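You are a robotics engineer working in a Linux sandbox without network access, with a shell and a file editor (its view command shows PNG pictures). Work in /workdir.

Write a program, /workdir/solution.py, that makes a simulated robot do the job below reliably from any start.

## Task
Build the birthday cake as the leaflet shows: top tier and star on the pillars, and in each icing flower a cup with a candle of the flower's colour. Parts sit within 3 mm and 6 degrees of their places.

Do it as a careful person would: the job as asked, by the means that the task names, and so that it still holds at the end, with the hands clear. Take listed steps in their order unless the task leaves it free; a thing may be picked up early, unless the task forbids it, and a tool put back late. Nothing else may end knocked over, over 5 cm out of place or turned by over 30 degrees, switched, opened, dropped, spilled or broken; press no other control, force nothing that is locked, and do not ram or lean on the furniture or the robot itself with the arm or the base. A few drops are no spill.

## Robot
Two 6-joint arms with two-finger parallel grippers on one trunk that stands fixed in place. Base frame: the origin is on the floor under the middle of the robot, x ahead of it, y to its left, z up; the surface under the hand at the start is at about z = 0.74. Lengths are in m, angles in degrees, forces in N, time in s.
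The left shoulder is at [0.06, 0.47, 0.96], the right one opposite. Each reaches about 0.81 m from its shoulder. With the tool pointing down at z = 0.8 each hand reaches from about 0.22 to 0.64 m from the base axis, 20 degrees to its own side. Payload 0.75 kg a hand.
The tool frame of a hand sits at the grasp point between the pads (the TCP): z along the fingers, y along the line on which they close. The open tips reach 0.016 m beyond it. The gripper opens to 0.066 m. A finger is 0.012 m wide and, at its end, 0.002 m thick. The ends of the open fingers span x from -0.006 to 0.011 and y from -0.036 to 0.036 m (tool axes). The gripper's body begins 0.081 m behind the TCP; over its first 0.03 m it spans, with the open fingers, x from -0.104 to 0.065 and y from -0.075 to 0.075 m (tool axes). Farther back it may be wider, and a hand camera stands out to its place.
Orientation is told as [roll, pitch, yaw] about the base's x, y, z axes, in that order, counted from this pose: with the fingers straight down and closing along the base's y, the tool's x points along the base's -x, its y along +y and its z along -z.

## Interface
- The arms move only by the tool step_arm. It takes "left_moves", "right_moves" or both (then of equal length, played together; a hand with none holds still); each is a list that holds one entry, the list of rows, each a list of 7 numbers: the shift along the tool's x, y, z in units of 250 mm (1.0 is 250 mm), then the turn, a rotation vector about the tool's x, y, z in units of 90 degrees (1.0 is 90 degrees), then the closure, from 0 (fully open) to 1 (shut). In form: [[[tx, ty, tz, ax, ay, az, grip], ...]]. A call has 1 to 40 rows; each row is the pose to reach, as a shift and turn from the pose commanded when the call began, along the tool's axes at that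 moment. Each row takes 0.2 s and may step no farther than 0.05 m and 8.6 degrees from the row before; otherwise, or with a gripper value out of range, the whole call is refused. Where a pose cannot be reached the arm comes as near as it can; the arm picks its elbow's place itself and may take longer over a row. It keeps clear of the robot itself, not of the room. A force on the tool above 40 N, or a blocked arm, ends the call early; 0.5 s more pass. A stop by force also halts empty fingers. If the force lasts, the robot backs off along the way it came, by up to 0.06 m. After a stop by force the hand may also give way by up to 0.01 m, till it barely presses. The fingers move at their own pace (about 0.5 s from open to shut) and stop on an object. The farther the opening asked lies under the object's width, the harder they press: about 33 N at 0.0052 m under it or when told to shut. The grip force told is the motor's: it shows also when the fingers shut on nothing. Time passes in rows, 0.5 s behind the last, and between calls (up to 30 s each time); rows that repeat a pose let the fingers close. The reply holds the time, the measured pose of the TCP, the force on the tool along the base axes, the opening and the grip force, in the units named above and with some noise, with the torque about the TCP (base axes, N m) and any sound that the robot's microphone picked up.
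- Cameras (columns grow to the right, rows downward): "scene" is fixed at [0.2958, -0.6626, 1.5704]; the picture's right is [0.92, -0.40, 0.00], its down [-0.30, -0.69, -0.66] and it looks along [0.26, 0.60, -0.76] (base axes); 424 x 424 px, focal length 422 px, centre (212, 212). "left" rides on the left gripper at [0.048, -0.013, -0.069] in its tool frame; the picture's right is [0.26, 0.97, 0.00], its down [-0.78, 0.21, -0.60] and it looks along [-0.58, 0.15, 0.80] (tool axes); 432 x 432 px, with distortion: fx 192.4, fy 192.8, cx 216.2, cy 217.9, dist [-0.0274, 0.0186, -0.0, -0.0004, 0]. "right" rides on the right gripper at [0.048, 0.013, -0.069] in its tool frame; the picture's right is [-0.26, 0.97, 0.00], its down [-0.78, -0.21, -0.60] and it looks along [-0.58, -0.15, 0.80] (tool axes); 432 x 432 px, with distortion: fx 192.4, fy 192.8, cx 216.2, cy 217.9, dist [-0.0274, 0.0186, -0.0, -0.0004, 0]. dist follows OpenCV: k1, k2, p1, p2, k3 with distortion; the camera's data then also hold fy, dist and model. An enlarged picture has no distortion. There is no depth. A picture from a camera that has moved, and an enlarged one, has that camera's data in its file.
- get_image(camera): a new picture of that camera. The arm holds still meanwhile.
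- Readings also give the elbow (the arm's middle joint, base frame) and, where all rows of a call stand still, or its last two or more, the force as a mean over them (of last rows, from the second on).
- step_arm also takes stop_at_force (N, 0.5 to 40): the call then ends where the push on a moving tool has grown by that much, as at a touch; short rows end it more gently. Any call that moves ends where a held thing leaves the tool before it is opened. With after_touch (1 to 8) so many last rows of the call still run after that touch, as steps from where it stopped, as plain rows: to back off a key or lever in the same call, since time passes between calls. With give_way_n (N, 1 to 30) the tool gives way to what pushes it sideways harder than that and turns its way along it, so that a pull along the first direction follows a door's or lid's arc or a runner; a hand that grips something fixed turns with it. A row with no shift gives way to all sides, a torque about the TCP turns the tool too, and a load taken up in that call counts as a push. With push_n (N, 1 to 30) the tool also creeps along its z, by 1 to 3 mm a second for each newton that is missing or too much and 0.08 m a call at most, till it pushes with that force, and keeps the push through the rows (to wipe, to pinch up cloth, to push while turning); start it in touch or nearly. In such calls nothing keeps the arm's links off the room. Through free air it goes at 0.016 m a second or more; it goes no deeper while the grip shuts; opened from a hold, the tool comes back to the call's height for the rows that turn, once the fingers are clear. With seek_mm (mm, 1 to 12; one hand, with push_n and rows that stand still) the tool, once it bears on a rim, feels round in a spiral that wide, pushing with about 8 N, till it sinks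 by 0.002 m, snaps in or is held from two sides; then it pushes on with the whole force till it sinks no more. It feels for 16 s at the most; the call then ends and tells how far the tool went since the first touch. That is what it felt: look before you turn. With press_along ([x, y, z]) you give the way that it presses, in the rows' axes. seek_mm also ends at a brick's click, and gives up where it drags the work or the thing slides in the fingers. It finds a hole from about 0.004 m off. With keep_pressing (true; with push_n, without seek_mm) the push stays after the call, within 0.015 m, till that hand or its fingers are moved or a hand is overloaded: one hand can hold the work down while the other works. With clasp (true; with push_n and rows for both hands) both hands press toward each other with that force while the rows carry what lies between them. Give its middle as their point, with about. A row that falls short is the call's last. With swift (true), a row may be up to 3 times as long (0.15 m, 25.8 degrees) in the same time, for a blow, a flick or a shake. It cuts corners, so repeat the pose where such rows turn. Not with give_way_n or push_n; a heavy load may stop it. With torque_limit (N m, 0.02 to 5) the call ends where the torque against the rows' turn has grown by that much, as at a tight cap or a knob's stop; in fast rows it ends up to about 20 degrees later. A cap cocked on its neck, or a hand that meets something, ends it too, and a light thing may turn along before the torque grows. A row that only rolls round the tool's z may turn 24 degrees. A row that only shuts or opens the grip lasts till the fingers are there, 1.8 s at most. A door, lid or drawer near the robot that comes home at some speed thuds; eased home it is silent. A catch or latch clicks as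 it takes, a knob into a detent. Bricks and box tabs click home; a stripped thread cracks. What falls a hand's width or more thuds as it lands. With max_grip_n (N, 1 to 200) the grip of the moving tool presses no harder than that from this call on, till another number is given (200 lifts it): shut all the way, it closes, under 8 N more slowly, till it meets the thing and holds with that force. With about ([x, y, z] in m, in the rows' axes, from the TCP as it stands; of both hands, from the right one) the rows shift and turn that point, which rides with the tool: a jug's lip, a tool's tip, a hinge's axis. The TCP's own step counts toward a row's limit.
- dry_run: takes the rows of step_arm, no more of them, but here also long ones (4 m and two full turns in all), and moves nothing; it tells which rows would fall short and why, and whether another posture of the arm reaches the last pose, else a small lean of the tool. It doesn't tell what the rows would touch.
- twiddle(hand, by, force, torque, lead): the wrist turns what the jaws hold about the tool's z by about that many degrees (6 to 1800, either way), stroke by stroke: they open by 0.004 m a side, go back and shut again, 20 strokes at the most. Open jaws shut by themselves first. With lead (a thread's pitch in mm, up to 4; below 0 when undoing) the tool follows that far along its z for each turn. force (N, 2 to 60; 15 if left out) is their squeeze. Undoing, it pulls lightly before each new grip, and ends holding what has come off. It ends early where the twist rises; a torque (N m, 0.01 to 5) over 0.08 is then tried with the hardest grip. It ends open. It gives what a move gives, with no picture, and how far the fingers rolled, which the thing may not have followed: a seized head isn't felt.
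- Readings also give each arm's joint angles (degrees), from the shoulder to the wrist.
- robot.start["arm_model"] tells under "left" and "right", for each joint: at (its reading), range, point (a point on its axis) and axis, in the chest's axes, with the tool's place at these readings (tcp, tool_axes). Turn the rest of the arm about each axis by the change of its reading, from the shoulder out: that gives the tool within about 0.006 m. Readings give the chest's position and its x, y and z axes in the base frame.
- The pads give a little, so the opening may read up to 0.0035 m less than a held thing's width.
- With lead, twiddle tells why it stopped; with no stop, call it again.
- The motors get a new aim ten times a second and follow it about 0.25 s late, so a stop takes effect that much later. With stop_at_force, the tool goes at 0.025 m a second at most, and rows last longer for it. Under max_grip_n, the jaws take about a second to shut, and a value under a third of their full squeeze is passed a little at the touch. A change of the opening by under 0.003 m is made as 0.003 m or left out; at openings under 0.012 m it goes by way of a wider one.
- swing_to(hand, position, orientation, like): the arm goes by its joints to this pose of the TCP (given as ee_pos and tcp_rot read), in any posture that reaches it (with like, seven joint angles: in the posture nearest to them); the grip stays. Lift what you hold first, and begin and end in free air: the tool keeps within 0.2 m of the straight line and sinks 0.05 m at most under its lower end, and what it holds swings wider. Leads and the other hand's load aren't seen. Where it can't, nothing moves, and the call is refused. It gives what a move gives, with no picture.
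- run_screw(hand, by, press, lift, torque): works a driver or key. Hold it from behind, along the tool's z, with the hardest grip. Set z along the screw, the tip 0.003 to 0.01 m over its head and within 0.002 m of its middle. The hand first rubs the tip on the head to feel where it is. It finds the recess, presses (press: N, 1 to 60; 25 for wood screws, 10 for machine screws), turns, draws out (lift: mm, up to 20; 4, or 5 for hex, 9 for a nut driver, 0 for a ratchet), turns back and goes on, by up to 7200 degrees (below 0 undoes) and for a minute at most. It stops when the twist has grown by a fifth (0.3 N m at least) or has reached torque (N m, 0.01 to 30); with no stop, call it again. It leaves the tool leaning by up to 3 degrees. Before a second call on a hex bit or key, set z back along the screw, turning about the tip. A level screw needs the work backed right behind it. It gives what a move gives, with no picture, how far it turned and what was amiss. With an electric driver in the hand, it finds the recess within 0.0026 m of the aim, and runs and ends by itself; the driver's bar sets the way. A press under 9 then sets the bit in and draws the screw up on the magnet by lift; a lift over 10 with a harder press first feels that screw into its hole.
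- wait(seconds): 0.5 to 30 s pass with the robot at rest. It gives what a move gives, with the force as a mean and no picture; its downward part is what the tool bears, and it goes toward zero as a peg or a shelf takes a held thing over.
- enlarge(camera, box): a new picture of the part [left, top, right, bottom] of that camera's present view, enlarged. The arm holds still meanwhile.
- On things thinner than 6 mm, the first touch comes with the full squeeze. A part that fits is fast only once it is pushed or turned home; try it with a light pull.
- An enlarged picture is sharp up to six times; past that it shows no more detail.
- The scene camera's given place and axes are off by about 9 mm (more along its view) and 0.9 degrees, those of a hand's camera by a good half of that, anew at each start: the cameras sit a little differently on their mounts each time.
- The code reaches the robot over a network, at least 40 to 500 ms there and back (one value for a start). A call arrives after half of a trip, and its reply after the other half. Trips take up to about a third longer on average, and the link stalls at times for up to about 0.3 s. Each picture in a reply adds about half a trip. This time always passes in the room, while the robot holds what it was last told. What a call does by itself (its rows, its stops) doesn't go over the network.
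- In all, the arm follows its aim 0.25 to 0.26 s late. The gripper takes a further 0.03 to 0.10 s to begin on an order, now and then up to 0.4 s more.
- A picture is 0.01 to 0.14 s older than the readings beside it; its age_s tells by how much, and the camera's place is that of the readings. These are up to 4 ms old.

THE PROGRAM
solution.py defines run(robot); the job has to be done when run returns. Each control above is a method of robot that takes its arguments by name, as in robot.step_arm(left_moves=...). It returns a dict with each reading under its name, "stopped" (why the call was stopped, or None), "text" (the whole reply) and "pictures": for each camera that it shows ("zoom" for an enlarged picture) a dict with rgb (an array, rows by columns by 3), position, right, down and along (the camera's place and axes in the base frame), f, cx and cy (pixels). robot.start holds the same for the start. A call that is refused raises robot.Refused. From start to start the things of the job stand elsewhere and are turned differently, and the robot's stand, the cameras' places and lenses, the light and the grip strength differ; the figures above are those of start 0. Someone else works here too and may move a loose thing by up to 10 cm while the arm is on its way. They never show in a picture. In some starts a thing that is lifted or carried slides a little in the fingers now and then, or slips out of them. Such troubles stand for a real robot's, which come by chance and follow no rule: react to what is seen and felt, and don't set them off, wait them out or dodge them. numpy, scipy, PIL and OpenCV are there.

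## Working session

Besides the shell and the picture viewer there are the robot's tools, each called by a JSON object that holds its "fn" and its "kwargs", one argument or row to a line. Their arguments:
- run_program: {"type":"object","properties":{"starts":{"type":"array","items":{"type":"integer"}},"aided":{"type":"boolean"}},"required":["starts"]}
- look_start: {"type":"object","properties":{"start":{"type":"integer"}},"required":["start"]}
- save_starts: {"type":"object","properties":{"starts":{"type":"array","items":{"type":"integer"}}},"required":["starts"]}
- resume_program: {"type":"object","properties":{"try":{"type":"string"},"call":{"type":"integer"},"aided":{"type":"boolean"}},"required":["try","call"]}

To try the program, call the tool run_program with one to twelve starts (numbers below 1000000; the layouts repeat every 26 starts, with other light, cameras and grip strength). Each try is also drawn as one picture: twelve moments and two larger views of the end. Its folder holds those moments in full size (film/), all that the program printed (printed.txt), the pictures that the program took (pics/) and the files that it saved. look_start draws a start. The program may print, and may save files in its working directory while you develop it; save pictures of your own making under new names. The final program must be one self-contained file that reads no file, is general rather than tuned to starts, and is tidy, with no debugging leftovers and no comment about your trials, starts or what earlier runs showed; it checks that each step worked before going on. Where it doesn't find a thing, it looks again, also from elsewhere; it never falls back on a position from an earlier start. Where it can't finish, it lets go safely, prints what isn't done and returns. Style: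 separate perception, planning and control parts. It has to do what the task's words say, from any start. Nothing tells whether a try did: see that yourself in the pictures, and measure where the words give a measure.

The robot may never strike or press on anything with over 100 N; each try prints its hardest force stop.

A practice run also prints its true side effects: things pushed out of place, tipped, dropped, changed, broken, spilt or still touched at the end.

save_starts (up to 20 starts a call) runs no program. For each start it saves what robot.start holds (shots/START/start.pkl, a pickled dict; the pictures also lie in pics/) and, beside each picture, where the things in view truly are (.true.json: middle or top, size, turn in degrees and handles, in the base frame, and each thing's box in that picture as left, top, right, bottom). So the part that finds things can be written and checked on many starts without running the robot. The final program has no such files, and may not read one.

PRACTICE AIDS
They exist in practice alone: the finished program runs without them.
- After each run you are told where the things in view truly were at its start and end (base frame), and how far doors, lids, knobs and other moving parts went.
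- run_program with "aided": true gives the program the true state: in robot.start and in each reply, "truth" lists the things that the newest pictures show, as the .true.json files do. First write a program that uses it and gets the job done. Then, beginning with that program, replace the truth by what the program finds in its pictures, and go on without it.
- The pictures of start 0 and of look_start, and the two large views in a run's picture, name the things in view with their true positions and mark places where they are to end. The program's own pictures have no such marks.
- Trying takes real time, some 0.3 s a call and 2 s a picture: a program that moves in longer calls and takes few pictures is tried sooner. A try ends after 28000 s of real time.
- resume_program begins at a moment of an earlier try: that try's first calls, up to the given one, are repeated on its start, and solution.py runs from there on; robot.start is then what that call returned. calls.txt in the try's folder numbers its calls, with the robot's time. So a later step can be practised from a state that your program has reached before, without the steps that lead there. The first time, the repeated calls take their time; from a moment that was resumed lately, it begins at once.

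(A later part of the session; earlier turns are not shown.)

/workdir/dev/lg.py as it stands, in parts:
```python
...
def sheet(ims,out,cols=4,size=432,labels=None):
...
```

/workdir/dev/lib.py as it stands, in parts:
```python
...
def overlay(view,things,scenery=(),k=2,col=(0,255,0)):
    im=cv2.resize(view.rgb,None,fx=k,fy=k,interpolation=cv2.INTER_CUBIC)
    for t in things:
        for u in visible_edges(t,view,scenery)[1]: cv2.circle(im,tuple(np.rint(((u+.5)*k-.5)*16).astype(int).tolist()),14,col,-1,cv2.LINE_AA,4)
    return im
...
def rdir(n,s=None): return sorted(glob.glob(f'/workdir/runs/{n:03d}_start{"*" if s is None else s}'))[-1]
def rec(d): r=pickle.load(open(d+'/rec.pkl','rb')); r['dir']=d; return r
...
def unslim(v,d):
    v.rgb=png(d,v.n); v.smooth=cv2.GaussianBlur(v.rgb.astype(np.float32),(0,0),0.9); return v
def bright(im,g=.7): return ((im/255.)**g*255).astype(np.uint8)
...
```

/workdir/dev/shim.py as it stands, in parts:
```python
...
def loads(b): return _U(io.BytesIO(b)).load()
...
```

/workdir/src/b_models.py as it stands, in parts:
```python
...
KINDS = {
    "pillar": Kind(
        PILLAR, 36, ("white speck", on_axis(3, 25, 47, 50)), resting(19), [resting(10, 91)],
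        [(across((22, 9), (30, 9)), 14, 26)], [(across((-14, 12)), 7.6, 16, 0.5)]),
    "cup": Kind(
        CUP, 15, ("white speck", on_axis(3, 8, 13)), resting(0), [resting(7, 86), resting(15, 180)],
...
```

```bash
cd /workdir; sed 's/d: [^;]*; [0-9.e-]* //g' runs/025_start55/full.txt | grep -v '^Setback' | cut -c1-220 | head -330
```

```text
27 calibrated right 9 1
49 calibrated left 10 1
52 calibrated right 1 1
74 fixtures board board leaflet
f: [0.87/584] 79 examined plate 0.86 504.0 -274.0 774.2; None True
f: [0.88/417] 84 examined pillar 0.67 334.0 -328.0 807.5; None True
f: [0.86/424] 89 examined pillar 0.64 392.0 -320.0 807.5; None True
f: [0.92/418] 94 examined pillar 0.52 322.0 -274.0 807.5; None True
f: [0.93/417] 99 examined pillar 0.51 382.0 -266.0 807.5; None True
f: [0.82/390] 103 examined tier 0.92 406.0 -398.0 784.6; None True
f: [0.86/168] c: 16.2 0.0 3.3; 108 examined pink candle 0.64 484.0 362.0 775.5; pink True
f: [0.85/167] c: 16.4 0.0 3.3; 113 examined pink candle 0.59 550.0 232.0 775.5; pink True
f: [0.82/168] c: 1.4 16.1 4.9; 118 examined blue candle 0.53 550.0 296.0 775.5; blue True
f: [0.83/167] c: 1.3 16.3 4.9; 123 examined blue candle 0.41 484.0 298.0 775.5; blue True
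f: [0.83/170] c: 0.0 0.0 17.5; 128 examined yellow candle 0.69 550.0 362.0 775.5; yellow True
f: [0.84/167] c: 0.0 0.0 16.7; 133 examined yellow candle 0.56 484.0 232.0 775.5; yellow True
f: [0.84/364] 138 examined star 0.59 554.0 -366.0 781.4; None True
f: [0.87/310] 143 examined cup 0.91 490.0 160.0 747.5; None True
f: [0.87/307] 148 examined cup 0.91 282.0 340.0 747.5; None True
f: [0.88/338] 154 examined cup 0.89 652.0 236.0 747.5; None True
f: [0.86/243] 158 examined cup 0.89 384.0 468.0 747.5; None True
f: [0.83/271] 163 examined cup 0.86 430.0 136.0 747.5; None True
f: [0.87/269] 168 examined cup 0.80 348.0 296.0 767.5; None True
@168 @168 168 TRANSFER right pillar 386.7 -265.7 789.4; pillar 450.2 28.2 822.0; 0.30 0
172 confirm [0.87/118] -0.1 -0.2 -0.1 / -0.1 0.0 -0.3;
181 gripped pillar -0.8 -0.5 -1.1 / -0.0 0.1 0.0; 0.0127
187 measure [0.84/265] 0.0 -0.0 -0.0 / 0.0 0.0 0.0; [0.96/363] 0.0 -0.0 0.0 / -0.0 -0.0 -0.1;
187 slid 0.0 0.3 -0.3 / 0.6 -0.3 0.0;
191 measure [0.90/271] 0.0 0.0 -0.0 / 0.0 -0.0 0.0; [0.97/357] -0.1 0.2 0.0 / -0.0 -0.0 -0.0;
191 slid -0.1 -0.5 -0.3 / -0.3 0.3 0.1;
191 aligned -0.3 -0.4 -1.4 / -0.5 0.4 -0.1;
202 in -0.41 0.2 0.5 -0.4 / -0.0 0.5 -0.6;
206 measure [0.90/330] 0.3 0.3 -0.1 / -0.1 0.0 -0.1; [0.97/372] -0.0 -0.1 0.1 / -0.0 0.0 0.0;
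206 sits 0.3 0.4 -0.2; 0.06881 0
@206 206 TRANSFER right pillar 396.4 -320.0 789.1; pillar 469.4 -20.1 822.1; 0.30 0
211 confirm [0.89/115] 0.2 0.2 -0.2 / -0.0 -0.0 -0.2;
220 gripped pillar 0.3 1.0 -0.6 / -0.2 0.1 -0.3; 0.0127
226 measure [0.88/266] -0.0 -0.0 -0.1 / 0.0 0.1 0.0; [0.93/289] 0.5 -0.2 0.1 / 0.0 -0.0 -0.0;
226 slid 0.2 -0.1 0.3 / -0.0 0.1 0.1;
230 measure [0.88/271] 0.0 0.0 -0.0 / 0.0 0.0 0.0; [0.92/288] -0.1 0.3 -0.1 / 0.0 -0.0 0.0;
230 slid 0.0 0.2 -0.2 / 0.0 0.0 0.1;
230 aligned -0.6 -0.0 -1.1 / -0.0 0.2 0.0;
245 in -1.56 0.1 0.0 -1.6 / -0.1 0.6 0.3;
249 measure [0.92/324] -0.2 -0.2 -0.2 / 0.1 -0.0 -0.0; [0.95/228] -0.1 -0.1 -0.1 / -0.0 -0.0 -0.0;
249 sits -0.2 -0.0 -0.2; 0.13 0
@249 249 TRANSFER right pillar 327.5 -276.7 789.1; pillar 402.1 8.9 822.1; 0.30 0
253 confirm [0.84/111] 0.3 0.1 -0.1 / -0.0 0.0 -0.3;
262 gripped pillar 0.5 0.0 0.4 / 0.3 -0.3 -0.3; 0.0127
268 measure [0.89/277] 0.0 0.0 -0.0 / 0.0 -0.0 -0.0; [0.85/266] -0.3 0.1 0.1 / -0.0 0.0 -0.0;
268 slid -0.4 -0.2 0.3 / -0.1 -0.2 -0.1;
272 measure [0.89/284] 0.0 0.0 0.0 / 0.0 -0.1 -0.0; [0.90/275] 0.2 0.0 0.0 / -0.0 -0.0 -0.0;
272 slid 0.0 -0.1 -0.4 / -0.2 0.0 -0.1;
272 aligned -1.1 -1.2 -2.2 / -0.4 0.2 -0.0;
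c: 0.3 0.3 2.7; 287 in -1.40 0.6 1.1 -1.4 / -1.6 0.4 -0.5;
291 measure [0.88/328] 0.4 1.0 -0.2 / -0.0 0.0 -0.1; [0.82/185] 0.1 0.5 -0.1 / -0.0 0.0 -0.2;
291 sits 0.3 0.3 -0.2; 0.07721 0
@291 291 TRANSFER right pillar 337.5 -331.0 789.0; pillar 421.2 -38.7 822.1; 0.31 0
295 confirm [0.92/119] -0.1 0.3 -0.1 / 0.0 0.1 0.0;
304 gripped pillar 0.7 0.7 -0.5 / -0.0 -0.3 0.4; 0.0127
310 measure [0.85/265] -0.0 -0.0 -0.0 / 0.0 0.1 -0.0; [0.84/186] 0.5 -0.1 0.2 / -0.0 0.0 0.0;
310 slid 1.1 -0.7 0.1 / 0.0 -0.2 -0.1;
314 measure [0.87/279] -0.0 -0.0 -0.1 / -0.0 0.1 0.0; [0.85/162] -0.2 -0.1 0.1 / -0.0 -0.0 0.1;
314 slid -0.3 -0.4 0.2 / 0.0 0.0 -0.0;
314 aligned -1.6 -1.6 -2.7 / -0.2 0.3 -0.3;
316 SETBACK the pillar did not go in
@316 316 TRANSFER right pillar 421.3 -38.5 891.8; pillar 421.6 -38.8 822.3; 0.15 0
318 measure [0.86/266] -0.0 0.0 -0.0 / 0.0 0.1 -0.1; [0.91/175] 0.0 -0.1 0.1 / -0.0 0.0 -0.0;
318 slid 0.4 0.2 0.2 / -0.0 -0.1 -0.1;
322 measure [0.88/272] -0.0 -0.0 -0.0 / -0.0 0.0 -0.1; [0.88/160] 0.1 0.1 0.0 / -0.0 -0.0 0.0;
322 slid -0.2 0.2 0.1 / 0.1 0.0 -0.2;
322 aligned 2.7 1.8 2.6 / 0.4 -0.6 -0.5;
c: 0.2 0.2 0.0; 338 in 0.96 -0.6 -0.7 0.9 / 2.6 -1.6 -0.2;
342 measure [0.91/334] -0.2 0.2 -0.3 / 0.2 0.1 0.5; [0.89/169] -0.3 0.1 -0.1 / -0.0 -0.0 -0.0;
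342 sits 0.0 0.1 -0.2; 0.14 0
@342 342 TRANSFER left cup 349.4 297.8 759.0; cup 370.8 4.8 822.3; 0.24 0
345 confirm [0.95/107] 0.0 -0.3 0.2 / 0.0 -0.1 1.0;
352 gripped cup 0.2 -0.2 -0.1 / 0.3 0.2 -0.2; 0.0141
359 measure [0.88/192] 0.0 -0.0 0.2 / -0.0 0.0 0.1; [0.89/135] -0.2 -0.0 -0.3 / 0.0 -0.0 0.0;
359 slid 0.1 0.3 -0.4 / 0.1 -0.9 0.2;
363 measure [0.87/192] 0.0 -0.0 0.0 / -0.1 0.1 0.2; [0.93/129] 0.1 0.1 0.0 / 0.0 -0.0 0.0;
363 slid 0.3 0.2 -0.1 / -0.2 -0.4 0.4;
363 aligned -0.3 -0.0 -1.8 / -0.5 -0.2 0.3;
c: -0.5 0.9 2.2; c: -0.8 0.3 0.9; 372 in -1.13 0.6 -0.3 -1.1 / -0.5 -0.2 0.9;
376 measure [0.85/248] 0.1 -0.4 -0.6 / 0.3 -0.2 0.6; [0.91/126] -0.1 -0.1 0.1 / 0.0 -0.0 -0.0;
376 sits 0.2 -0.3 -0.7; 0.37 0
@376 376 TRANSFER left cup 659.1 237.9 747.4; cup 476.9 46.6 822.3; 0.69 0
381 confirm [0.95/152] 0.2 0.5 0.2 / 0.4 -1.7 0.0;
389 gripped cup 0.4 1.1 -0.3 / 0.0 -0.7 -0.2; 0.0137
396 measure [0.78/258] -0.0 -0.0 -0.0 / -0.1 -0.1 0.1; [0.91/253] 0.1 0.3 -0.1 / 0.0 0.0 -0.0;
396 slid 0.4 0.1 -1.2 / -3.0 -0.7 0.2;
400 measure [0.79/258] -0.0 -0.1 -0.1 / -0.1 0.0 0.1; [0.91/250] -0.1 -0.4 0.3 / 0.0 0.0 -0.0;
400 slid 0.0 -0.5 0.2 / 0.1 -0.1 0.2;
400 aligned -0.8 -0.6 0.3 / -0.1 -0.0 -0.1;
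c: -0.1 0.2 3.8; 410 in -0.47 0.4 -0.4 -0.5 / -0.3 0.3 -0.2;
414 measure [0.90/275] 0.2 -0.1 -1.0 / 0.2 -0.1 1.2; [0.91/214] -0.1 0.1 -0.3 / -0.0 0.0 0.0;
414 sits 0.3 -0.2 -0.7; 0.26 0
@414 414 TRANSFER left cup 431.2 140.7 755.2; None 404.5 298.2 767.5; 0.79 1
419 confirm [0.90/147] -0.1 0.6 -0.6 / -0.3 0.4 -0.0;
426 gripped cup 0.6 -0.1 0.2 / -0.6 -1.0 0.0; 0.0025
436 laid 0.7 -0.6 0.2 / -0.6 -0.3 0.1;
439 confirm [0.87/39] -1.5 0.1 -0.1 / -0.0 -0.0 1.0;
@439 439 TRANSFER left cup 403.6 297.3 767.4; cup 411.5 56.3 822.1; 0.51 0
443 confirm [0.56/132] 0.1 5.2 -0.8 / -0.4 0.1 -3.0;
451 gripped cup 0.3 0.1 -0.2 / 0.1 -0.6 0.1; 0.0137
457 measure [0.68/227] 0.1 0.9 -0.6 / 0.0 0.2 0.1; [0.91/101] 0.2 -0.0 0.1 / 0.0 0.0 -0.1;
457 slid 0.0 1.1 -5.6 / 0.5 1.6 0.3;
461 measure [0.80/231] -0.0 0.0 0.0 / 0.0 -0.0 0.2; [0.87/105] 0.1 -0.1 0.0 / -0.0 0.0 0.0;
461 slid -0.1 -1.1 0.3 / -0.2 -0.1 0.3;
461 aligned -1.7 -0.6 -0.2 / -0.2 -0.1 0.2;
c: 0.3 0.2 3.4; 469 in -0.68 0.5 -0.2 -0.7 / 0.3 0.2 0.1;
473 measure [0.91/202] 0.3 -0.2 -0.8 / 0.3 -0.5 1.0; [0.91/100] -0.1 0.0 -0.1 / 0.0 -0.0 -0.1;
473 sits 0.4 -0.2 -0.7; 0.63 0
@473 473 TRANSFER left cup 494.6 162.4 746.2; None 250.2 -80.2 747.0; 0.36 0
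478 confirm [0.92/159] -0.1 -0.2 -0.0 / -0.0 0.1 0.0;
485 gripped cup -1.2 -0.4 -0.7 / 0.0 0.0 0.2; 0.0129
496 laid -1.0 1.2 -1.5 / 1.2 0.4 0.3;
499 confirm [0.64/150] 1.6 -4.0 0.1 / 0.3 0.4 1.0;
@499 499 TRANSFER right cup 250.4 -82.6 747.0; cup 460.0 -66.6 822.2; 0.39 0
503 confirm [0.54/126] 3.1 -2.7 -0.7 / 0.3 0.3 -3.3;
503 SETBACK a cup is no longer where it was
f: [0.87/316] @509 509 TRANSFER right cup 251.1 -83.2 746.7; cup 460.0 -66.6 822.2; 0.38 0
513 confirm [0.52/128] 2.2 -0.8 -0.4 / 0.7 0.8 -3.1;
513 SETBACK a cup is no longer where it was
f: [0.87/315] @519 519 TRANSFER right cup 251.0 -83.1 746.3; cup 460.0 -66.6 822.2; 0.38 0
523 confirm [0.48/127] 2.3 -1.0 -0.2 / 0.6 0.6 -4.0;
523 SETBACK a cup is no longer where it was
f: [0.87/316] @529 529 TRANSFER right cup 250.9 -83.1 746.6; cup 460.0 -66.6 822.2; 0.38 0
533 confirm [0.46/134] 2.2 -1.1 -0.2 / 0.4 0.4 -2.5;
533 SETBACK a cup is no longer where it was
f: [0.88/316] @539 539 TRANSFER right cup 251.1 -83.2 746.4; cup 460.0 -66.6 822.2; 0.38 0
543 confirm [0.53/128] 2.6 -1.2 -0.3 / 0.3 0.3 -4.5;
543 SETBACK a cup is no longer where it was
f: [0.87/317] @549 549 TRANSFER right cup 250.8 -83.0 746.8; cup 460.0 -66.6 822.2; 0.38 0
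553 confirm [0.45/128] 2.5 -0.8 -0.6 / 0.4 0.4 -4.1;
553 SETBACK a cup is no longer where it was
f: [0.89/316] @559 559 TRANSFER right cup 251.2 -83.2 746.6; cup 460.0 -66.6 822.2; 0.38 0
563 confirm [0.53/130] 2.1 -1.1 -0.5 / 0.7 0.8 -3.4;
563 SETBACK a cup is no longer where it was
f: [0.90/315] @569 569 TRANSFER right cup 251.2 -83.0 746.6; cup 460.0 -66.6 822.2; 0.38 0
573 confirm [0.52/130] 2.5 -1.5 -0.2 / 0.4 0.4 -4.2;
573 SETBACK a cup is no longer where it was
f: [0.89/316] @579 579 TRANSFER right cup 251.2 -83.1 746.5; cup 460.0 -66.6 822.2; 0.38 0
583 confirm [0.49/128] 1.9 -0.8 -0.5 / 0.6 0.5 -5.2;
583 SETBACK a cup is no longer where it was
f: [0.89/316] @589 589 TRANSFER right cup 251.0 -83.1 746.3; cup 460.0 -66.6 822.2; 0.38 0
593 confirm [0.50/127] 2.5 -1.0 -0.3 / 0.7 0.7 -3.8;
593 SETBACK a cup is no longer where it was
f: [0.91/315] @599 599 TRANSFER right cup 251.2 -83.4 746.4; cup 460.0 -66.6 822.2; 0.38 0
603 confirm [0.51/130] 2.2 -0.9 -0.1 / 0.6 0.6 -3.3;
603 SETBACK a cup is no longer where it was
f: [0.90/314] @609 609 TRANSFER right cup 251.0 -83.2 746.6; cup 460.0 -66.6 822.2; 0.38 0
613 confirm [0.51/126] 2.5 -1.1 -0.4 / 0.5 0.5 -4.5;
613 SETBACK a cup is no longer where it was
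f: [0.90/315] @619 619 TRANSFER right cup 251.2 -83.3 746.5; cup 460.0 -66.6 822.2; 0.38 0
623 confirm [0.54/127] 2.7 -1.1 -0.3 / 0.6 0.6 -4.2;
623 SETBACK a cup is no longer where it was
f: [0.89/316] @629 629 TRANSFER right cup 251.1 -83.1 746.4; cup 460.0 -66.6 822.2; 0.38 0
633 confirm [0.50/130] 2.4 -1.0 -0.3 / 0.5 0.5 -3.7;
633 SETBACK a cup is no longer where it was
f: [0.88/315] @639 639 TRANSFER right cup 251.0 -83.1 746.7; cup 460.0 -66.6 822.2; 0.38 0
643 confirm [0.53/128] 2.2 -1.1 -0.5 / 0.8 0.9 -3.2;
643 SETBACK a cup is no longer where it was
f: [0.88/315] @649 649 TRANSFER right cup 251.3 -83.2 746.6; cup 460.0 -66.6 822.2; 0.38 0
653 confirm [0.50/127] 2.1 -1.2 -0.2 / 0.7 0.7 -3.5;
653 SETBACK a cup is no longer where it was
f: [0.88/315] @659 659 TRANSFER right cup 251.1 -83.1 746.3; cup 460.0 -66.6 822.2; 0.38 0
663 confirm [0.50/126] 2.6 -1.4 -0.3 / 0.6 0.6 -3.8;
663 SETBACK a cup is no longer where it was
f: [0.88/316] @669 669 TRANSFER right cup 251.1 -83.1 746.6; cup 460.0 -66.6 822.2; 0.38 0
673 confirm [0.51/129] 2.9 -1.9 -0.3 / 0.5 0.5 -3.8;
673 SETBACK a cup is no longer where it was
f: [0.88/316] @679 679 TRANSFER right cup 251.4 -83.5 746.1; cup 460.0 -66.6 822.2; 0.38 0
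683 confirm [0.49/126] 2.0 -0.6 -0.2 / 0.4 0.4 -5.3;
683 SETBACK a cup is no longer where it was
f: [0.89/315] @689 689 TRANSFER right cup 251.0 -83.2 746.4; cup 460.0 -66.6 822.2; 0.38 0
693 confirm [0.57/127] 2.7 -1.3 -0.2 / 0.4 0.4 -4.5;
700 gripped cup 0.8 0.5 0.6 / -0.4 0.3 -0.0; 0.0139
706 measure [0.85/253] -0.0 0.0 -0.1 / 0.1 -0.0 0.2; [0.91/159] -0.1 -0.2 0.0 / -0.0 0.0 -0.0;
706 slid 0.4 -0.5 -3.8 / 1.5 -1.8 0.5;
710 measure [0.86/253] 0.0 0.0 0.0 / -0.0 -0.0 0.2; [0.91/146] 0.1 0.2 -0.1 / -0.0 0.0 -0.0;
710 slid 0.4 -0.2 -0.8 / -0.3 -0.2 0.4;
710 aligned 1.1 0.1 -0.8 / -0.1 -0.6 0.6;
718 in -1.22 -0.4 -0.1 -1.2 / -0.6 -0.3 0.7;
722 measure [0.93/244] -0.4 0.1 -0.5 / -0.0 -0.0 1.2; [0.90/138] -0.0 0.0 0.2 / -0.0 0.0 0.0;
722 sits -0.4 0.0 -0.7; 0.04285 0
@722 722 PUSH left -26.0 -15.0 0.0;
746 cake 0.52 [0.89/224] 0.9 1.3 -0.0 / -0.0 0.0 0.3;
@746 746 TRANSFER left cup 289.4 335.7 746.5; cup 372.1 -69.4 822.3; 2.50 0
749 confirm [0.62/163] -0.3 0.9 -0.1 / -0.7 -0.5 -3.5;
759 gripped cup -1.2 0.1 -0.5 / 0.2 -1.4 0.7; 0.0137
765 measure [0.87/208] -0.0 -0.0 0.0 / 0.0 -0.0 0.2; [0.89/140] 0.3 0.3 -0.2 / 0.0 -0.0 -0.0;
765 slid 0.9 0.2 -0.6 / -0.1 -1.8 0.3;
769 measure [0.87/206] 0.0 -0.0 -0.0 / -0.0 0.1 0.2; [0.93/114] -0.2 0.2 -0.0 / 0.0 0.0 -0.0;
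769 slid -0.1 -0.1 0.1 / -0.0 -0.2 0.5;
769 aligned -0.8 1.6 -1.0 / 0.5 0.0 0.2;
c: -0.1 1.5 0.3; Setback: the cup did not go in.
773 SETBACK the cup did not go in
@773 773 TRANSFER left cup 372.5 -69.6 855.9; cup 372.2 -68.9 822.0; 0.74 0
775 measure [0.84/211] -0.0 -0.0 0.0 / 0.0 0.0 0.2; [0.90/143] -0.1 -0.1 -0.1 / 0.0 -0.0 0.0;
775 slid 0.0 0.3 0.2 / 0.0 0.1 0.4;
779 measure [0.85/210] -0.0 -0.0 -0.0 / -0.0 0.0 0.2; [0.92/116] 0.2 0.0 0.0 / 0.0 -0.0 -0.0;
779 slid 0.1 -0.3 -0.2 / -0.3 -0.1 0.4;
779 aligned -0.5 -1.5 1.4 / -0.3 -0.1 0.2;
c: 0.1 -1.4 3.4; c: 0.0 1.1 2.8; c: 0.9 -2.1 3.8; c: -0.6 -0.7 3.8; c: 0.3 0.2 3.8; 793 in -0.80 0.0 0.3 -0.8 / -1.3 -0.5 0.5;
797 measure [0.94/196] -0.2 0.5 -0.5 / 0.2 -0.4 1.1; [0.88/121] -0.3 -0.0 0.1 / -0.0 -0.0 0.0;
797 sits 0.0 0.5 -0.6; 0.48 0
@797 797 TRANSFER left cup 385.6 466.7 755.1; None 359.6 248.2 767.5; 0.63 0
802 confirm [0.88/64] 0.5 -0.2 -0.1 / -0.2 0.1 -0.1;
811 gripped cup 0.4 1.0 0.4 / -0.1 0.1 -0.3; 0.0129
821 laid -0.3 0.1 -0.2 / -0.9 -0.4 0.0;
824 confirm [0.70/136] -0.6 1.0 -0.8 / -1.0 1.0 4.3;
@824 824 TRANSFER left cup 358.5 248.9 766.7; cup 478.3 -26.6 822.1; 1.36 0
828 confirm [0.55/156] 1.7 2.6 -0.0 / -0.3 0.3 0.1;
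828 SETBACK a cup is no longer where it was
f: [0.84/309] @833 833 TRANSFER left cup 357.9 249.7 766.9; cup 478.3 -26.6 822.1; 1.32 0
836 confirm [0.54/157] 1.2 1.1 -0.3 / -0.7 0.7 1.7;
836 SETBACK a cup is no longer where it was
f: [0.84/305] @841 841 TRANSFER left cup 357.9 250.0 766.5; cup 478.3 -26.6 822.1; 1.32 0
844 confirm [0.58/158] 2.1 1.7 0.3 / -0.0 -0.0 2.8;
852 gripped cup 0.5 -1.2 0.2 / -0.1 0.1 0.1; 0.0137
858 measure [0.85/240] -0.0 0.0 -0.0 / -0.1 -0.1 0.2; [0.89/93] 0.4 -0.3 0.2 / -0.0 -0.0 -0.1;
858 slid 0.9 -0.4 -3.5 / -2.1 -2.9 0.5;
861 measure [0.85/227] -0.0 -0.0 0.0 / -0.0 0.0 0.1; [0.92/92] -0.2 0.2 -0.2 / 0.0 0.0 0.0;
861 slid 0.1 0.5 -0.4 / 0.0 0.4 0.3;
865 measure [0.86/236] -0.0 0.0 -0.0 / -0.0 -0.0 0.2; [0.90/94] -0.2 -0.3 0.1 / -0.0 -0.0 0.0;
865 slid -0.3 -0.5 0.2 / -0.0 -0.2 0.3;
865 aligned -1.0 0.6 -2.1 / 0.4 -0.1 0.1;
873 in -1.21 -0.2 0.1 -1.2 / 0.3 -0.4 -0.1;
877 measure [0.91/214] -0.1 0.3 -0.6 / 0.3 -0.2 1.2; [0.86/102] 0.0 0.1 0.1 / -0.0 0.0 0.1;
877 sits -0.2 0.1 -0.6; 0.42 0
@877 877 TRANSFER right plate 505.2 -274.7 774.0; plate 413.0 -17.4 872.2; 0.15 0
883 confirm [0.85/255] -0.1 0.3 0.4 / -0.0 0.0 -0.0;
889 gripped plate -0.2 0.3 -1.6 / 0.6 -0.6 0.0; 0.0104
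896 measure [0.88/423] -0.0 0.0 -0.0 / 0.0 0.0 -0.0; [0.71/116] 0.2 0.2 0.1 / -0.0 -0.0 -0.0;
896 slid 0.2 -0.2 0.4 / 0.0 0.4 -0.5;
900 measure [0.60/413] 0.0 0.0 -0.1 / -0.1 -0.0 0.0; [0.78/108] -0.2 -0.2 -0.0 / -0.0 -0.0 -0.2;
900 slid -0.2 0.1 0.5 / -0.9 -0.2 0.1;
900 aligned -0.8 0.1 -2.2 / -1.1 -0.1 0.4;
c: 0.2 0.9 4.2; c: -1.1 0.1 2.6; c: 0.1 0.3 2.5; 909 in 0.71 0.4 0.6 0.7 / -0.5 -0.2 0.4;
913 measure [0.86/494] 0.2 0.5 0.3 / 0.2 0.2 0.1; [0.52/115] 0.1 0.4 0.1 / 0.0 -0.0 0.2;
913 sits 0.0 0.1 0.2; 0.21 -0.08868
@913 913 TRANSFER right tier 405.4 -396.6 784.3; tier 413.2 -17.0 875.8; 0.26 0
917 confirm [0.80/123] 0.3 0.1 0.3 / -0.2 0.3 -2.7;
925 gripped tier -1.0 -0.1 -1.9 / 0.4 0.0 -0.5; 0.0553
932 measure [0.81/239] 0.0 0.0 0.1 / -0.0 0.0 -0.2; [0.58/78] -0.4 -0.2 -0.2 / 0.0 -0.0 -0.0; [0.78/164] -0.2 -0.1 -0.2 / -0.2 0.1 0.0;
932 slid -0.1 0.5 -0.4 / 0.1 0.1 -0.4;
936 measure [0.81/241] 0.0 0.0 0.1 / -0.0 0.0 -0.1; [0.57/85] -0.1 -0.2 -0.0 / 0.0 -0.0 0.0; [0.76/172] -0.1 -0.2 -0.4 / -0.2 0.3 -0.1;
936 slid 0.0 -0.5 -0.4 / 0.1 -0.1 0.2;
936 aligned -0.8 -0.2 -0.6 / 0.2 -0.1 0.3;
c: 0.3 0.7 3.8; c: 0.0 0.8 4.0; c: 1.0 -1.0 3.5; c: 0.5 -1.1 2.8; c: -0.0 0.6 2.7; c: 0.4 0.8 2.6; 953 in 0.0726 0.9 0.2 0.1 / -0.3 -1.0 0.7;
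957 measure [0.73/281] 0.4 0.5 0.0 / -0.1 -0.2 -0.5; [0.50/142] 0.2 0.2 0.0 / 0.0 0.0 0.1; [0.84/256] 0.6 0.4 0.0 / 0.1 -0.3 0.5;
957 sits -0.0 0.1 -0.0; 0.23 0
@957 957 TRANSFER right star 553.1 -367.5 773.5; star 412.8 -17.2 921.6; 0.21 0
963 confirm [0.80/169] -0.1 0.1 -0.1 / 0.2 -0.0 -0.2;
970 gripped star -1.0 0.1 -0.9 / 0.1 -1.0 0.3; 0.0042
976 measure [0.65/358] 0.0 -0.1 -0.0 / -0.0 0.1 -0.1; [0.00/0] 0.0 0.0 0.0 / 0.0 0.0 0.0; [0.66/206] 0.2 -0.0 0.2 / 0.5 0.1 -0.0;
976 slid -0.3 -0.0 -0.1 / -0.2 0.5 -0.6;
980 measure [0.68/367] -0.0 -0.1 0.0 / 0.1 -0.1 0.2; [0.00/0] 0.0 0.0 0.0 / 0.0 0.0 0.0; [0.72/230] 0.0 0.1 0.1 / 0.1 -0.2 -0.0;
980 slid -0.4 -0.5 -0.6 / 0.4 -0.4 1.0;
980 aligned 0.9 -0.1 -1.4 / 0.6 -0.8 0.9;
987 in -0.71 -0.3 0.2 -0.7 / 0.8 -0.6 1.0;
991 measure [0.83/398] 0.3 0.6 0.1 / 0.1 -0.2 0.4; [0.00/0] 0.0 0.0 0.0 / 0.0 0.0 0.0; [0.78/250] 0.1 -0.1 -0.3 / -0.5 0.2 -0.0;
991 sits 0.2 0.4 0.1; 0.26 0.40
@991 991 TRANSFER left candle 484.4 362.7 775.1; pink candle 388.4 44.1 825.2; 0.18 0
995 confirm [0.00/0] 0.0 0.0 0.0 / 0.0 0.0 0.0;
1001 gripped candle -0.6 0.0 -0.6 / 0.1 -0.5 -0.1; 0.0047
1010 measure [0.91/159] 0.9 0.5 -0.5 / -0.4 0.8 -0.1; [0.62/76] 0.3 -0.1 0.3 / 0.0 0.0 0.0; [0.85/143] 0.6 0.3 0.2 / -0.3 0.1 0.0;
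1010 slid 1.9 1.2 0.5 / 0.1 -0.3 -0.1;
1014 measure [0.94/189] -0.0 0.0 0.0 / 0.0 -0.0 0.0; [0.71/74] 0.0 0.1 -0.1 / -0.0 -0.0 0.1; [0.91/143] -0.1 -0.0 -0.0 / -0.1 0.1 0.0;
1014 slid -0.7 -0.2 0.1 / 0.5 -0.6 0.1;
1014 aligned -0.3 -0.1 -0.0 / 0.4 -0.6 0.1;
c: -0.2 -0.1 4.2; 1021 in -0.87 -0.7 0.6 -0.9 / 0.5 -0.6 -0.1;
1025 measure [0.91/144] -0.4 0.5 -0.8 / 0.3 -0.8 0.0; [0.64/79] -0.1 0.0 0.0 / -0.0 0.0 0.1; [0.88/128] -0.8 -0.0 -0.2 / 0.1 -0.1 0.0;
1025 sits 0.9 0.7 -0.9; 0.97 0
@1025 1025 TRANSFER left candle 549.5 232.2 775.1; None 244.4 8.0 743.0; 4.64 1
1032 confirm [0.95/124] -0.2 0.2 -0.5 / 0.1 0.1 -0.0;
1038 gripped candle -0.6 0.2 -1.9 / -0.2 -0.5 0.3; 0.0046
1050 laid 1.4 -1.1 1.0 / -1.2 -0.5 1.0;
1053 confirm [0.91/96] 2.2 1.0 -0.2 / 0.2 -0.0 0.1;
@1053 1053 TRANSFER right candle 254.1 39.7 742.2; pink candle 437.9 -78.3 825.3; 1.24 1
1058 confirm [0.93/173] 0.6 -0.0 -0.0 / 0.6 -0.1 -0.1;
1065 gripped candle -3.0 0.0 -0.7 / -0.5 0.6 -0.1; 0.0046
1074 measure [0.90/260] -0.2 0.4 0.2 / 0.1 0.1 -0.0; [0.85/128] 0.2 -0.2 -0.2 / -0.0 -0.0 -0.3; [0.78/258] 0.8 -0.3 -0.2 / 0.1 -0.1 0.0;
1074 slid 0.0 -1.2 -0.3 / 0.5 1.0 0.0;
1078 measure [0.92/276] -0.1 0.2 0.3 / 0.1 0.1 -0.0; [0.89/153] -0.1 0.2 -0.0 / 0.0 -0.0 -0.0; [0.80/258] -0.2 0.2 0.0 / 0.1 0.1 0.0;
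1078 slid -0.3 0.4 0.1 / -0.0 -0.0 -0.0;
1078 aligned 0.6 0.3 -1.3 / -0.2 -0.1 -0.2;
c: 1.4 0.5 4.0; c: -1.2 0.7 3.0; c: -0.1 1.0 3.7; c: -0.1 -0.5 2.6; 1092 in -0.56 0.7 0.3 -0.6 / 0.3 -1.0 0.1;
1096 measure [0.91/293] 0.6 -0.1 -0.2 / 0.1 0.0 0.0; [0.85/142] 0.0 -0.2 0.1 / 0.0 -0.0 -0.0; [0.85/230] 0.2 -0.2 0.1 / 0.0 -0.1 0.0;
1096 sits 0.4 0.2 -0.3; 0.12 0
@1096 1096 TRANSFER left candle 549.6 297.4 775.3; blue candle 348.1 -7.7 825.1; 0.17 0
1101 confirm [0.00/0] 0.0 0.0 0.0 / 0.0 0.0 0.0;
1105 gripped candle 3.2 -2.8 10.7 / 0.1 0.3 -0.2; 0.0144
1107 SETBACK a candle could not be taken
f: [0.85/198] c: 1.6 15.6 5.6; @1114 1114 TRANSFER left candle 549.5 297.0 775.1; blue candle 348.1 -7.7 825.1; 0.17 0
1117 confirm [0.92/125] -0.7 -1.1 -0.3 / -0.0 0.1 0.0;
1122 gripped candle 3.5 -1.0 8.0 / 0.1 -0.1 -0.1; 0.0144
1124 SETBACK a candle could not be taken
f: [0.84/199] c: 1.6 15.7 5.7; @1130 1130 TRANSFER left candle 549.5 297.3 775.4; blue candle 348.1 -7.7 825.1; 0.17 0
1134 confirm [0.89/126] 0.3 0.8 -0.3 / 0.0 0.1 0.0;
1138 gripped candle 5.6 -3.9 12.2 / 0.0 0.0 -0.2; 0.0144
1140 SETBACK a candle could not be taken
f: [0.80/195] c: 1.6 16.0 5.2; @1146 1146 TRANSFER left candle 549.2 297.0 775.1; blue candle 348.1 -7.7 825.1; 0.17 0
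1149 confirm [0.00/0] 0.0 0.0 0.0 / 0.0 0.0 0.0;
1153 gripped candle 2.3 -1.4 15.1 / -0.9 -0.6 0.7; 0.0144
1155 SETBACK a candle could not be taken
f: [0.84/198] c: 1.4 15.6 5.8; @1161 1161 TRANSFER left candle 549.0 297.3 775.3; blue candle 348.1 -7.7 825.1; 0.17 0
1164 confirm [0.00/0] 0.0 0.0 0.0 / 0.0 0.0 0.0;
1169 gripped candle 5.2 -0.6 6.7 / -0.2 -0.0 0.5; 0.0146
1171 SETBACK a candle could not be taken
f: [0.84/198] c: 1.2 15.7 5.7; @1177 1177 TRANSFER left candle 549.2 297.2 775.3; blue candle 348.1 -7.7 825.1; 0.17 0
1181 confirm [0.89/126] 0.4 0.6 -0.4 / 0.1 0.0 -0.0;
1185 gripped candle 4.3 -2.6 10.8 / 0.1 0.6 0.2; 0.0144
1187 SETBACK a candle could not be taken
f: [0.85/198] c: 1.5 15.7 5.7; @1193 1193 TRANSFER left candle 484.5 297.6 775.2; blue candle 348.1 -7.7 825.1; 0.17 0
1197 confirm [0.19/2] 0.0 0.1 -0.0 / -0.0 0.0 -0.0;
1202 gripped candle 5.0 -3.6 8.4 / -0.1 -0.4 -0.1; 0.0144
1204 SETBACK a candle could not be taken
f: [0.85/200] c: 2.0 15.9 5.5; @1210 1210 TRANSFER left candle 484.3 297.4 775.2; blue candle 348.1 -7.7 825.1; 0.17 0
1213 confirm [0.00/0] 0.0 0.0 0.0 / 0.0 0.0 0.0;
1217 gripped candle 4.2 -0.0 9.6 / 0.0 0.5 0.1; 0.0144
1219 SETBACK a candle could not be taken
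f: [0.85/199] c: 1.6 15.8 5.1; @1225 1225 TRANSFER left candle 484.5 297.3 775.2; blue candle 348.1 -7.7 825.1; 0.17 0
1229 confirm [0.69/17] -0.3 0.0 0.0 / -0.0 -0.0 0.0;
1236 gripped candle 2.9 -2.9 4.7 / -0.4 -2.4 0.2; 0.0144
1238 SETBACK a candle could not be taken
f: [0.84/200] c: 1.7 15.9 5.1; @1244 1244 TRANSFER left candle 484.5 297.4 775.1; blue candle 348.1 -7.7 825.1; 0.17 0
1247 confirm [0.92/125] -0.2 1.7 -0.2 / 0.0 -0.0 -0.0;
1253 gripped candle 4.8 -3.1 5.6 / -0.0 0.8 -0.1; 0.0144
1255 SETBACK a candle could not be taken
```

View /workdir/runs/025_start55/film.png

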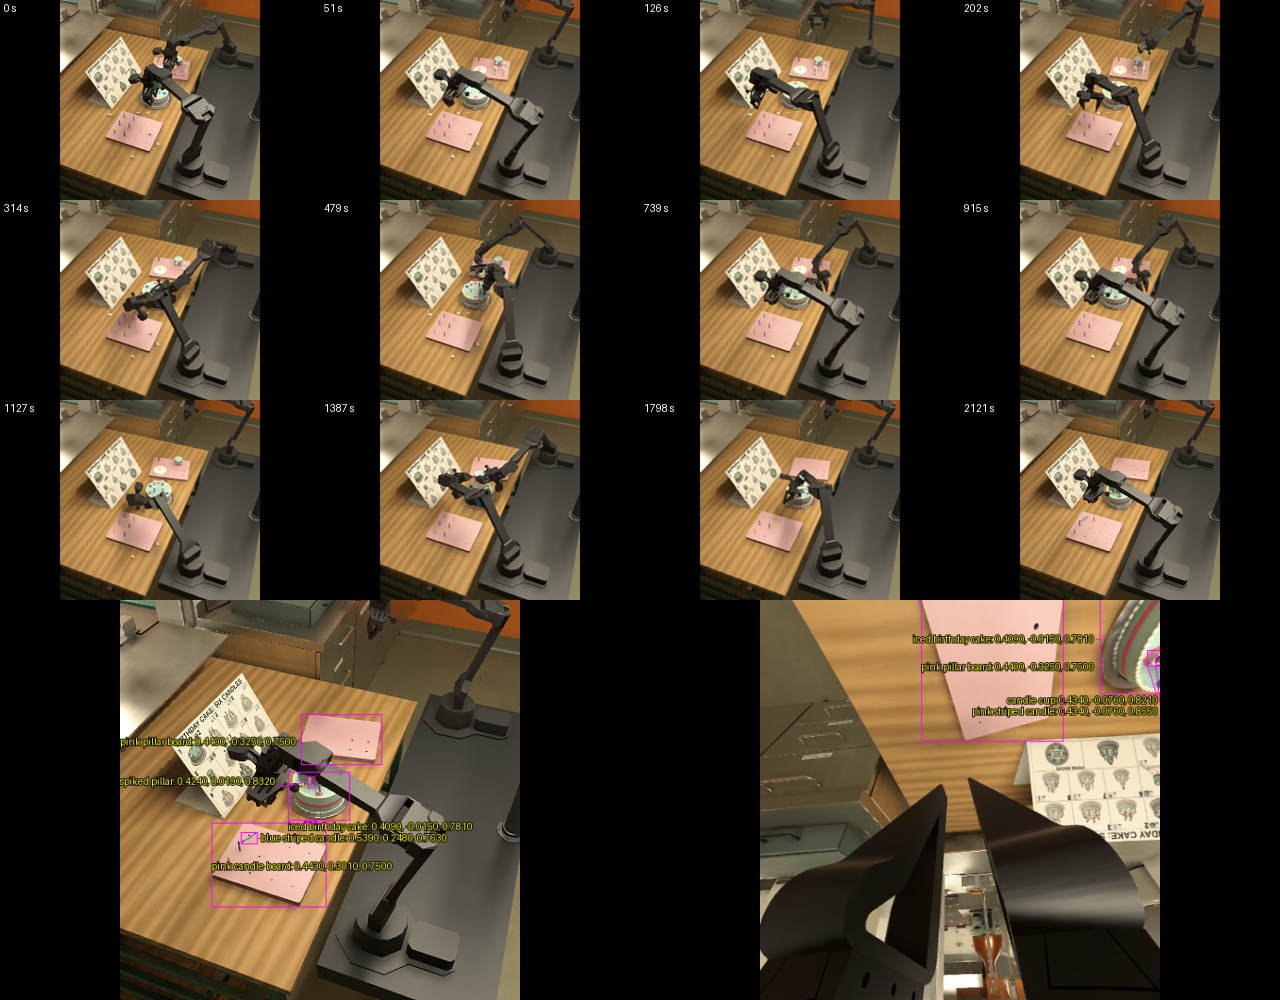

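```bash
cd /workdir; grep -A6 '^@1096' runs/025_start55/full.txt | cut -c1-300; grep -B1 -A0 'gripped candle' runs/025_start55/full.txt | grep gripped | cut -c1-260 | head -12; cd dev; python3 - <<'E'
from lib import *
d=rdir(25); r=rec(d); M=[(n,loads(b)) for n,t,b in r['marks'] if t=='view']
ims=[];lab=[]
for n,(tag,v,things) in M:
    if tag=='confirm' and n in(439,443,499,503,513,749,824,828,995,1101,1117,1229):
        unslim(v,d); v.rgb=bright(v.rgb,.8); ims.append(overlay(v,[t for t in things if t.name in KINDS],things)); lab.append(f'{n}')
sheet(ims,'/workdir/pics/o.png',4,400,lab)
E
```

```text
@1096 1096 TRANSFER left candle 549.6 297.4 775.3; blue candle 348.1 -7.7 825.1; 0.17 0
1101 confirm [0.00/0] 0.0 0.0 0.0 / 0.0 0.0 0.0;
d: -1.5 0.4 10.2; 0 d: 3.2 -2.8 10.7; 5.79 1105 gripped candle 3.2 -2.8 10.7 / 0.1 0.3 -0.2; 0.0144
Setback: a candle could not be taken.
1107 SETBACK a candle could not be taken
f: [0.85/198] c: 1.6 15.6 5.6; @1114 1114 TRANSFER left candle 549.5 297.0 775.1; blue candle 348.1 -7.7 825.1; 0.17 0
1117 confirm [0.92/125] -0.7 -1.1 -0.3 / -0.0 0.1 0.0;
d: 0.2 -0.1 8.4; 0 d: 0.7 -0.0 2.2; 0 d: -0.3 0.1 -0.3; 0 1001 gripped candle -0.6 0.0 -0.6 / 0.1 -0.5 -0.1; 0.0047
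d: 0.9 -0.0 7.4; 0 d: 1.0 0.1 2.3; 0 d: -0.8 0.4 -1.6; 0 1038 gripped candle -0.6 0.2 -1.9 / -0.2 -0.5 0.3; 0.0046
d: 0.7 -0.0 7.4; 0 d: 0.7 1.8 4.4; 0 d: -0.0 2.0 3.3; 0.73 d: -0.9 -0.5 -0.8; 0 1065 gripped candle -3.0 0.0 -0.7 / -0.5 0.6 -0.1; 0.0046
d: -1.5 0.4 10.2; 0 d: 3.2 -2.8 10.7; 5.79 1105 gripped candle 3.2 -2.8 10.7 / 0.1 0.3 -0.2; 0.0144
d: -1.8 0.4 14.0; 0 d: 4.7 -2.4 10.4; 2.38 d: 3.5 -1.0 8.0; 4.46 1122 gripped candle 3.5 -1.0 8.0 / 0.1 -0.1 -0.1; 0.0144
d: -0.2 0.2 8.8; 0 d: 5.6 -3.9 12.2; 8.85 1138 gripped candle 5.6 -3.9 12.2 / 0.0 0.0 -0.2; 0.0144
d: 2.5 -1.0 14.9; 2.28 d: 2.5 -1.5 15.2; 10.11 1153 gripped candle 2.3 -1.4 15.1 / -0.9 -0.6 0.7; 0.0144
d: 0.8 0.1 9.9; 0 d: -0.0 -0.1 6.3; 0.30 d: 5.3 -0.6 6.8; 4.04 1169 gripped candle 5.2 -0.6 6.7 / -0.2 -0.0 0.5; 0.0146
d: -1.4 0.9 7.5; 0 d: 4.2 -2.6 10.8; 8.08 1185 gripped candle 4.3 -2.6 10.8 / 0.1 0.6 0.2; 0.0144
d: 0.7 -0.6 8.8; 0 d: -0.5 0.6 3.2; 0 d: 5.0 -3.6 8.3; 8.67 1202 gripped candle 5.0 -3.6 8.4 / -0.1 -0.4 -0.1; 0.0144
d: -0.8 -0.5 9.6; 0 d: 4.2 -0.0 9.7; 4.92 1217 gripped candle 4.2 -0.0 9.6 / 0.0 0.5 0.1; 0.0144
d: -0.2 0.2 15.9; 0 d: 0.4 0.2 8.6; 0 d: 1.6 -0.6 5.4; 0.08155 d: -0.6 0.5 2.6; 0 d: 3.1 -3.0 4.4; 4.27 1236 gripped candle 2.9 -2.9 4.7 / -0.4 -2.4 0.2; 0.0144
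```

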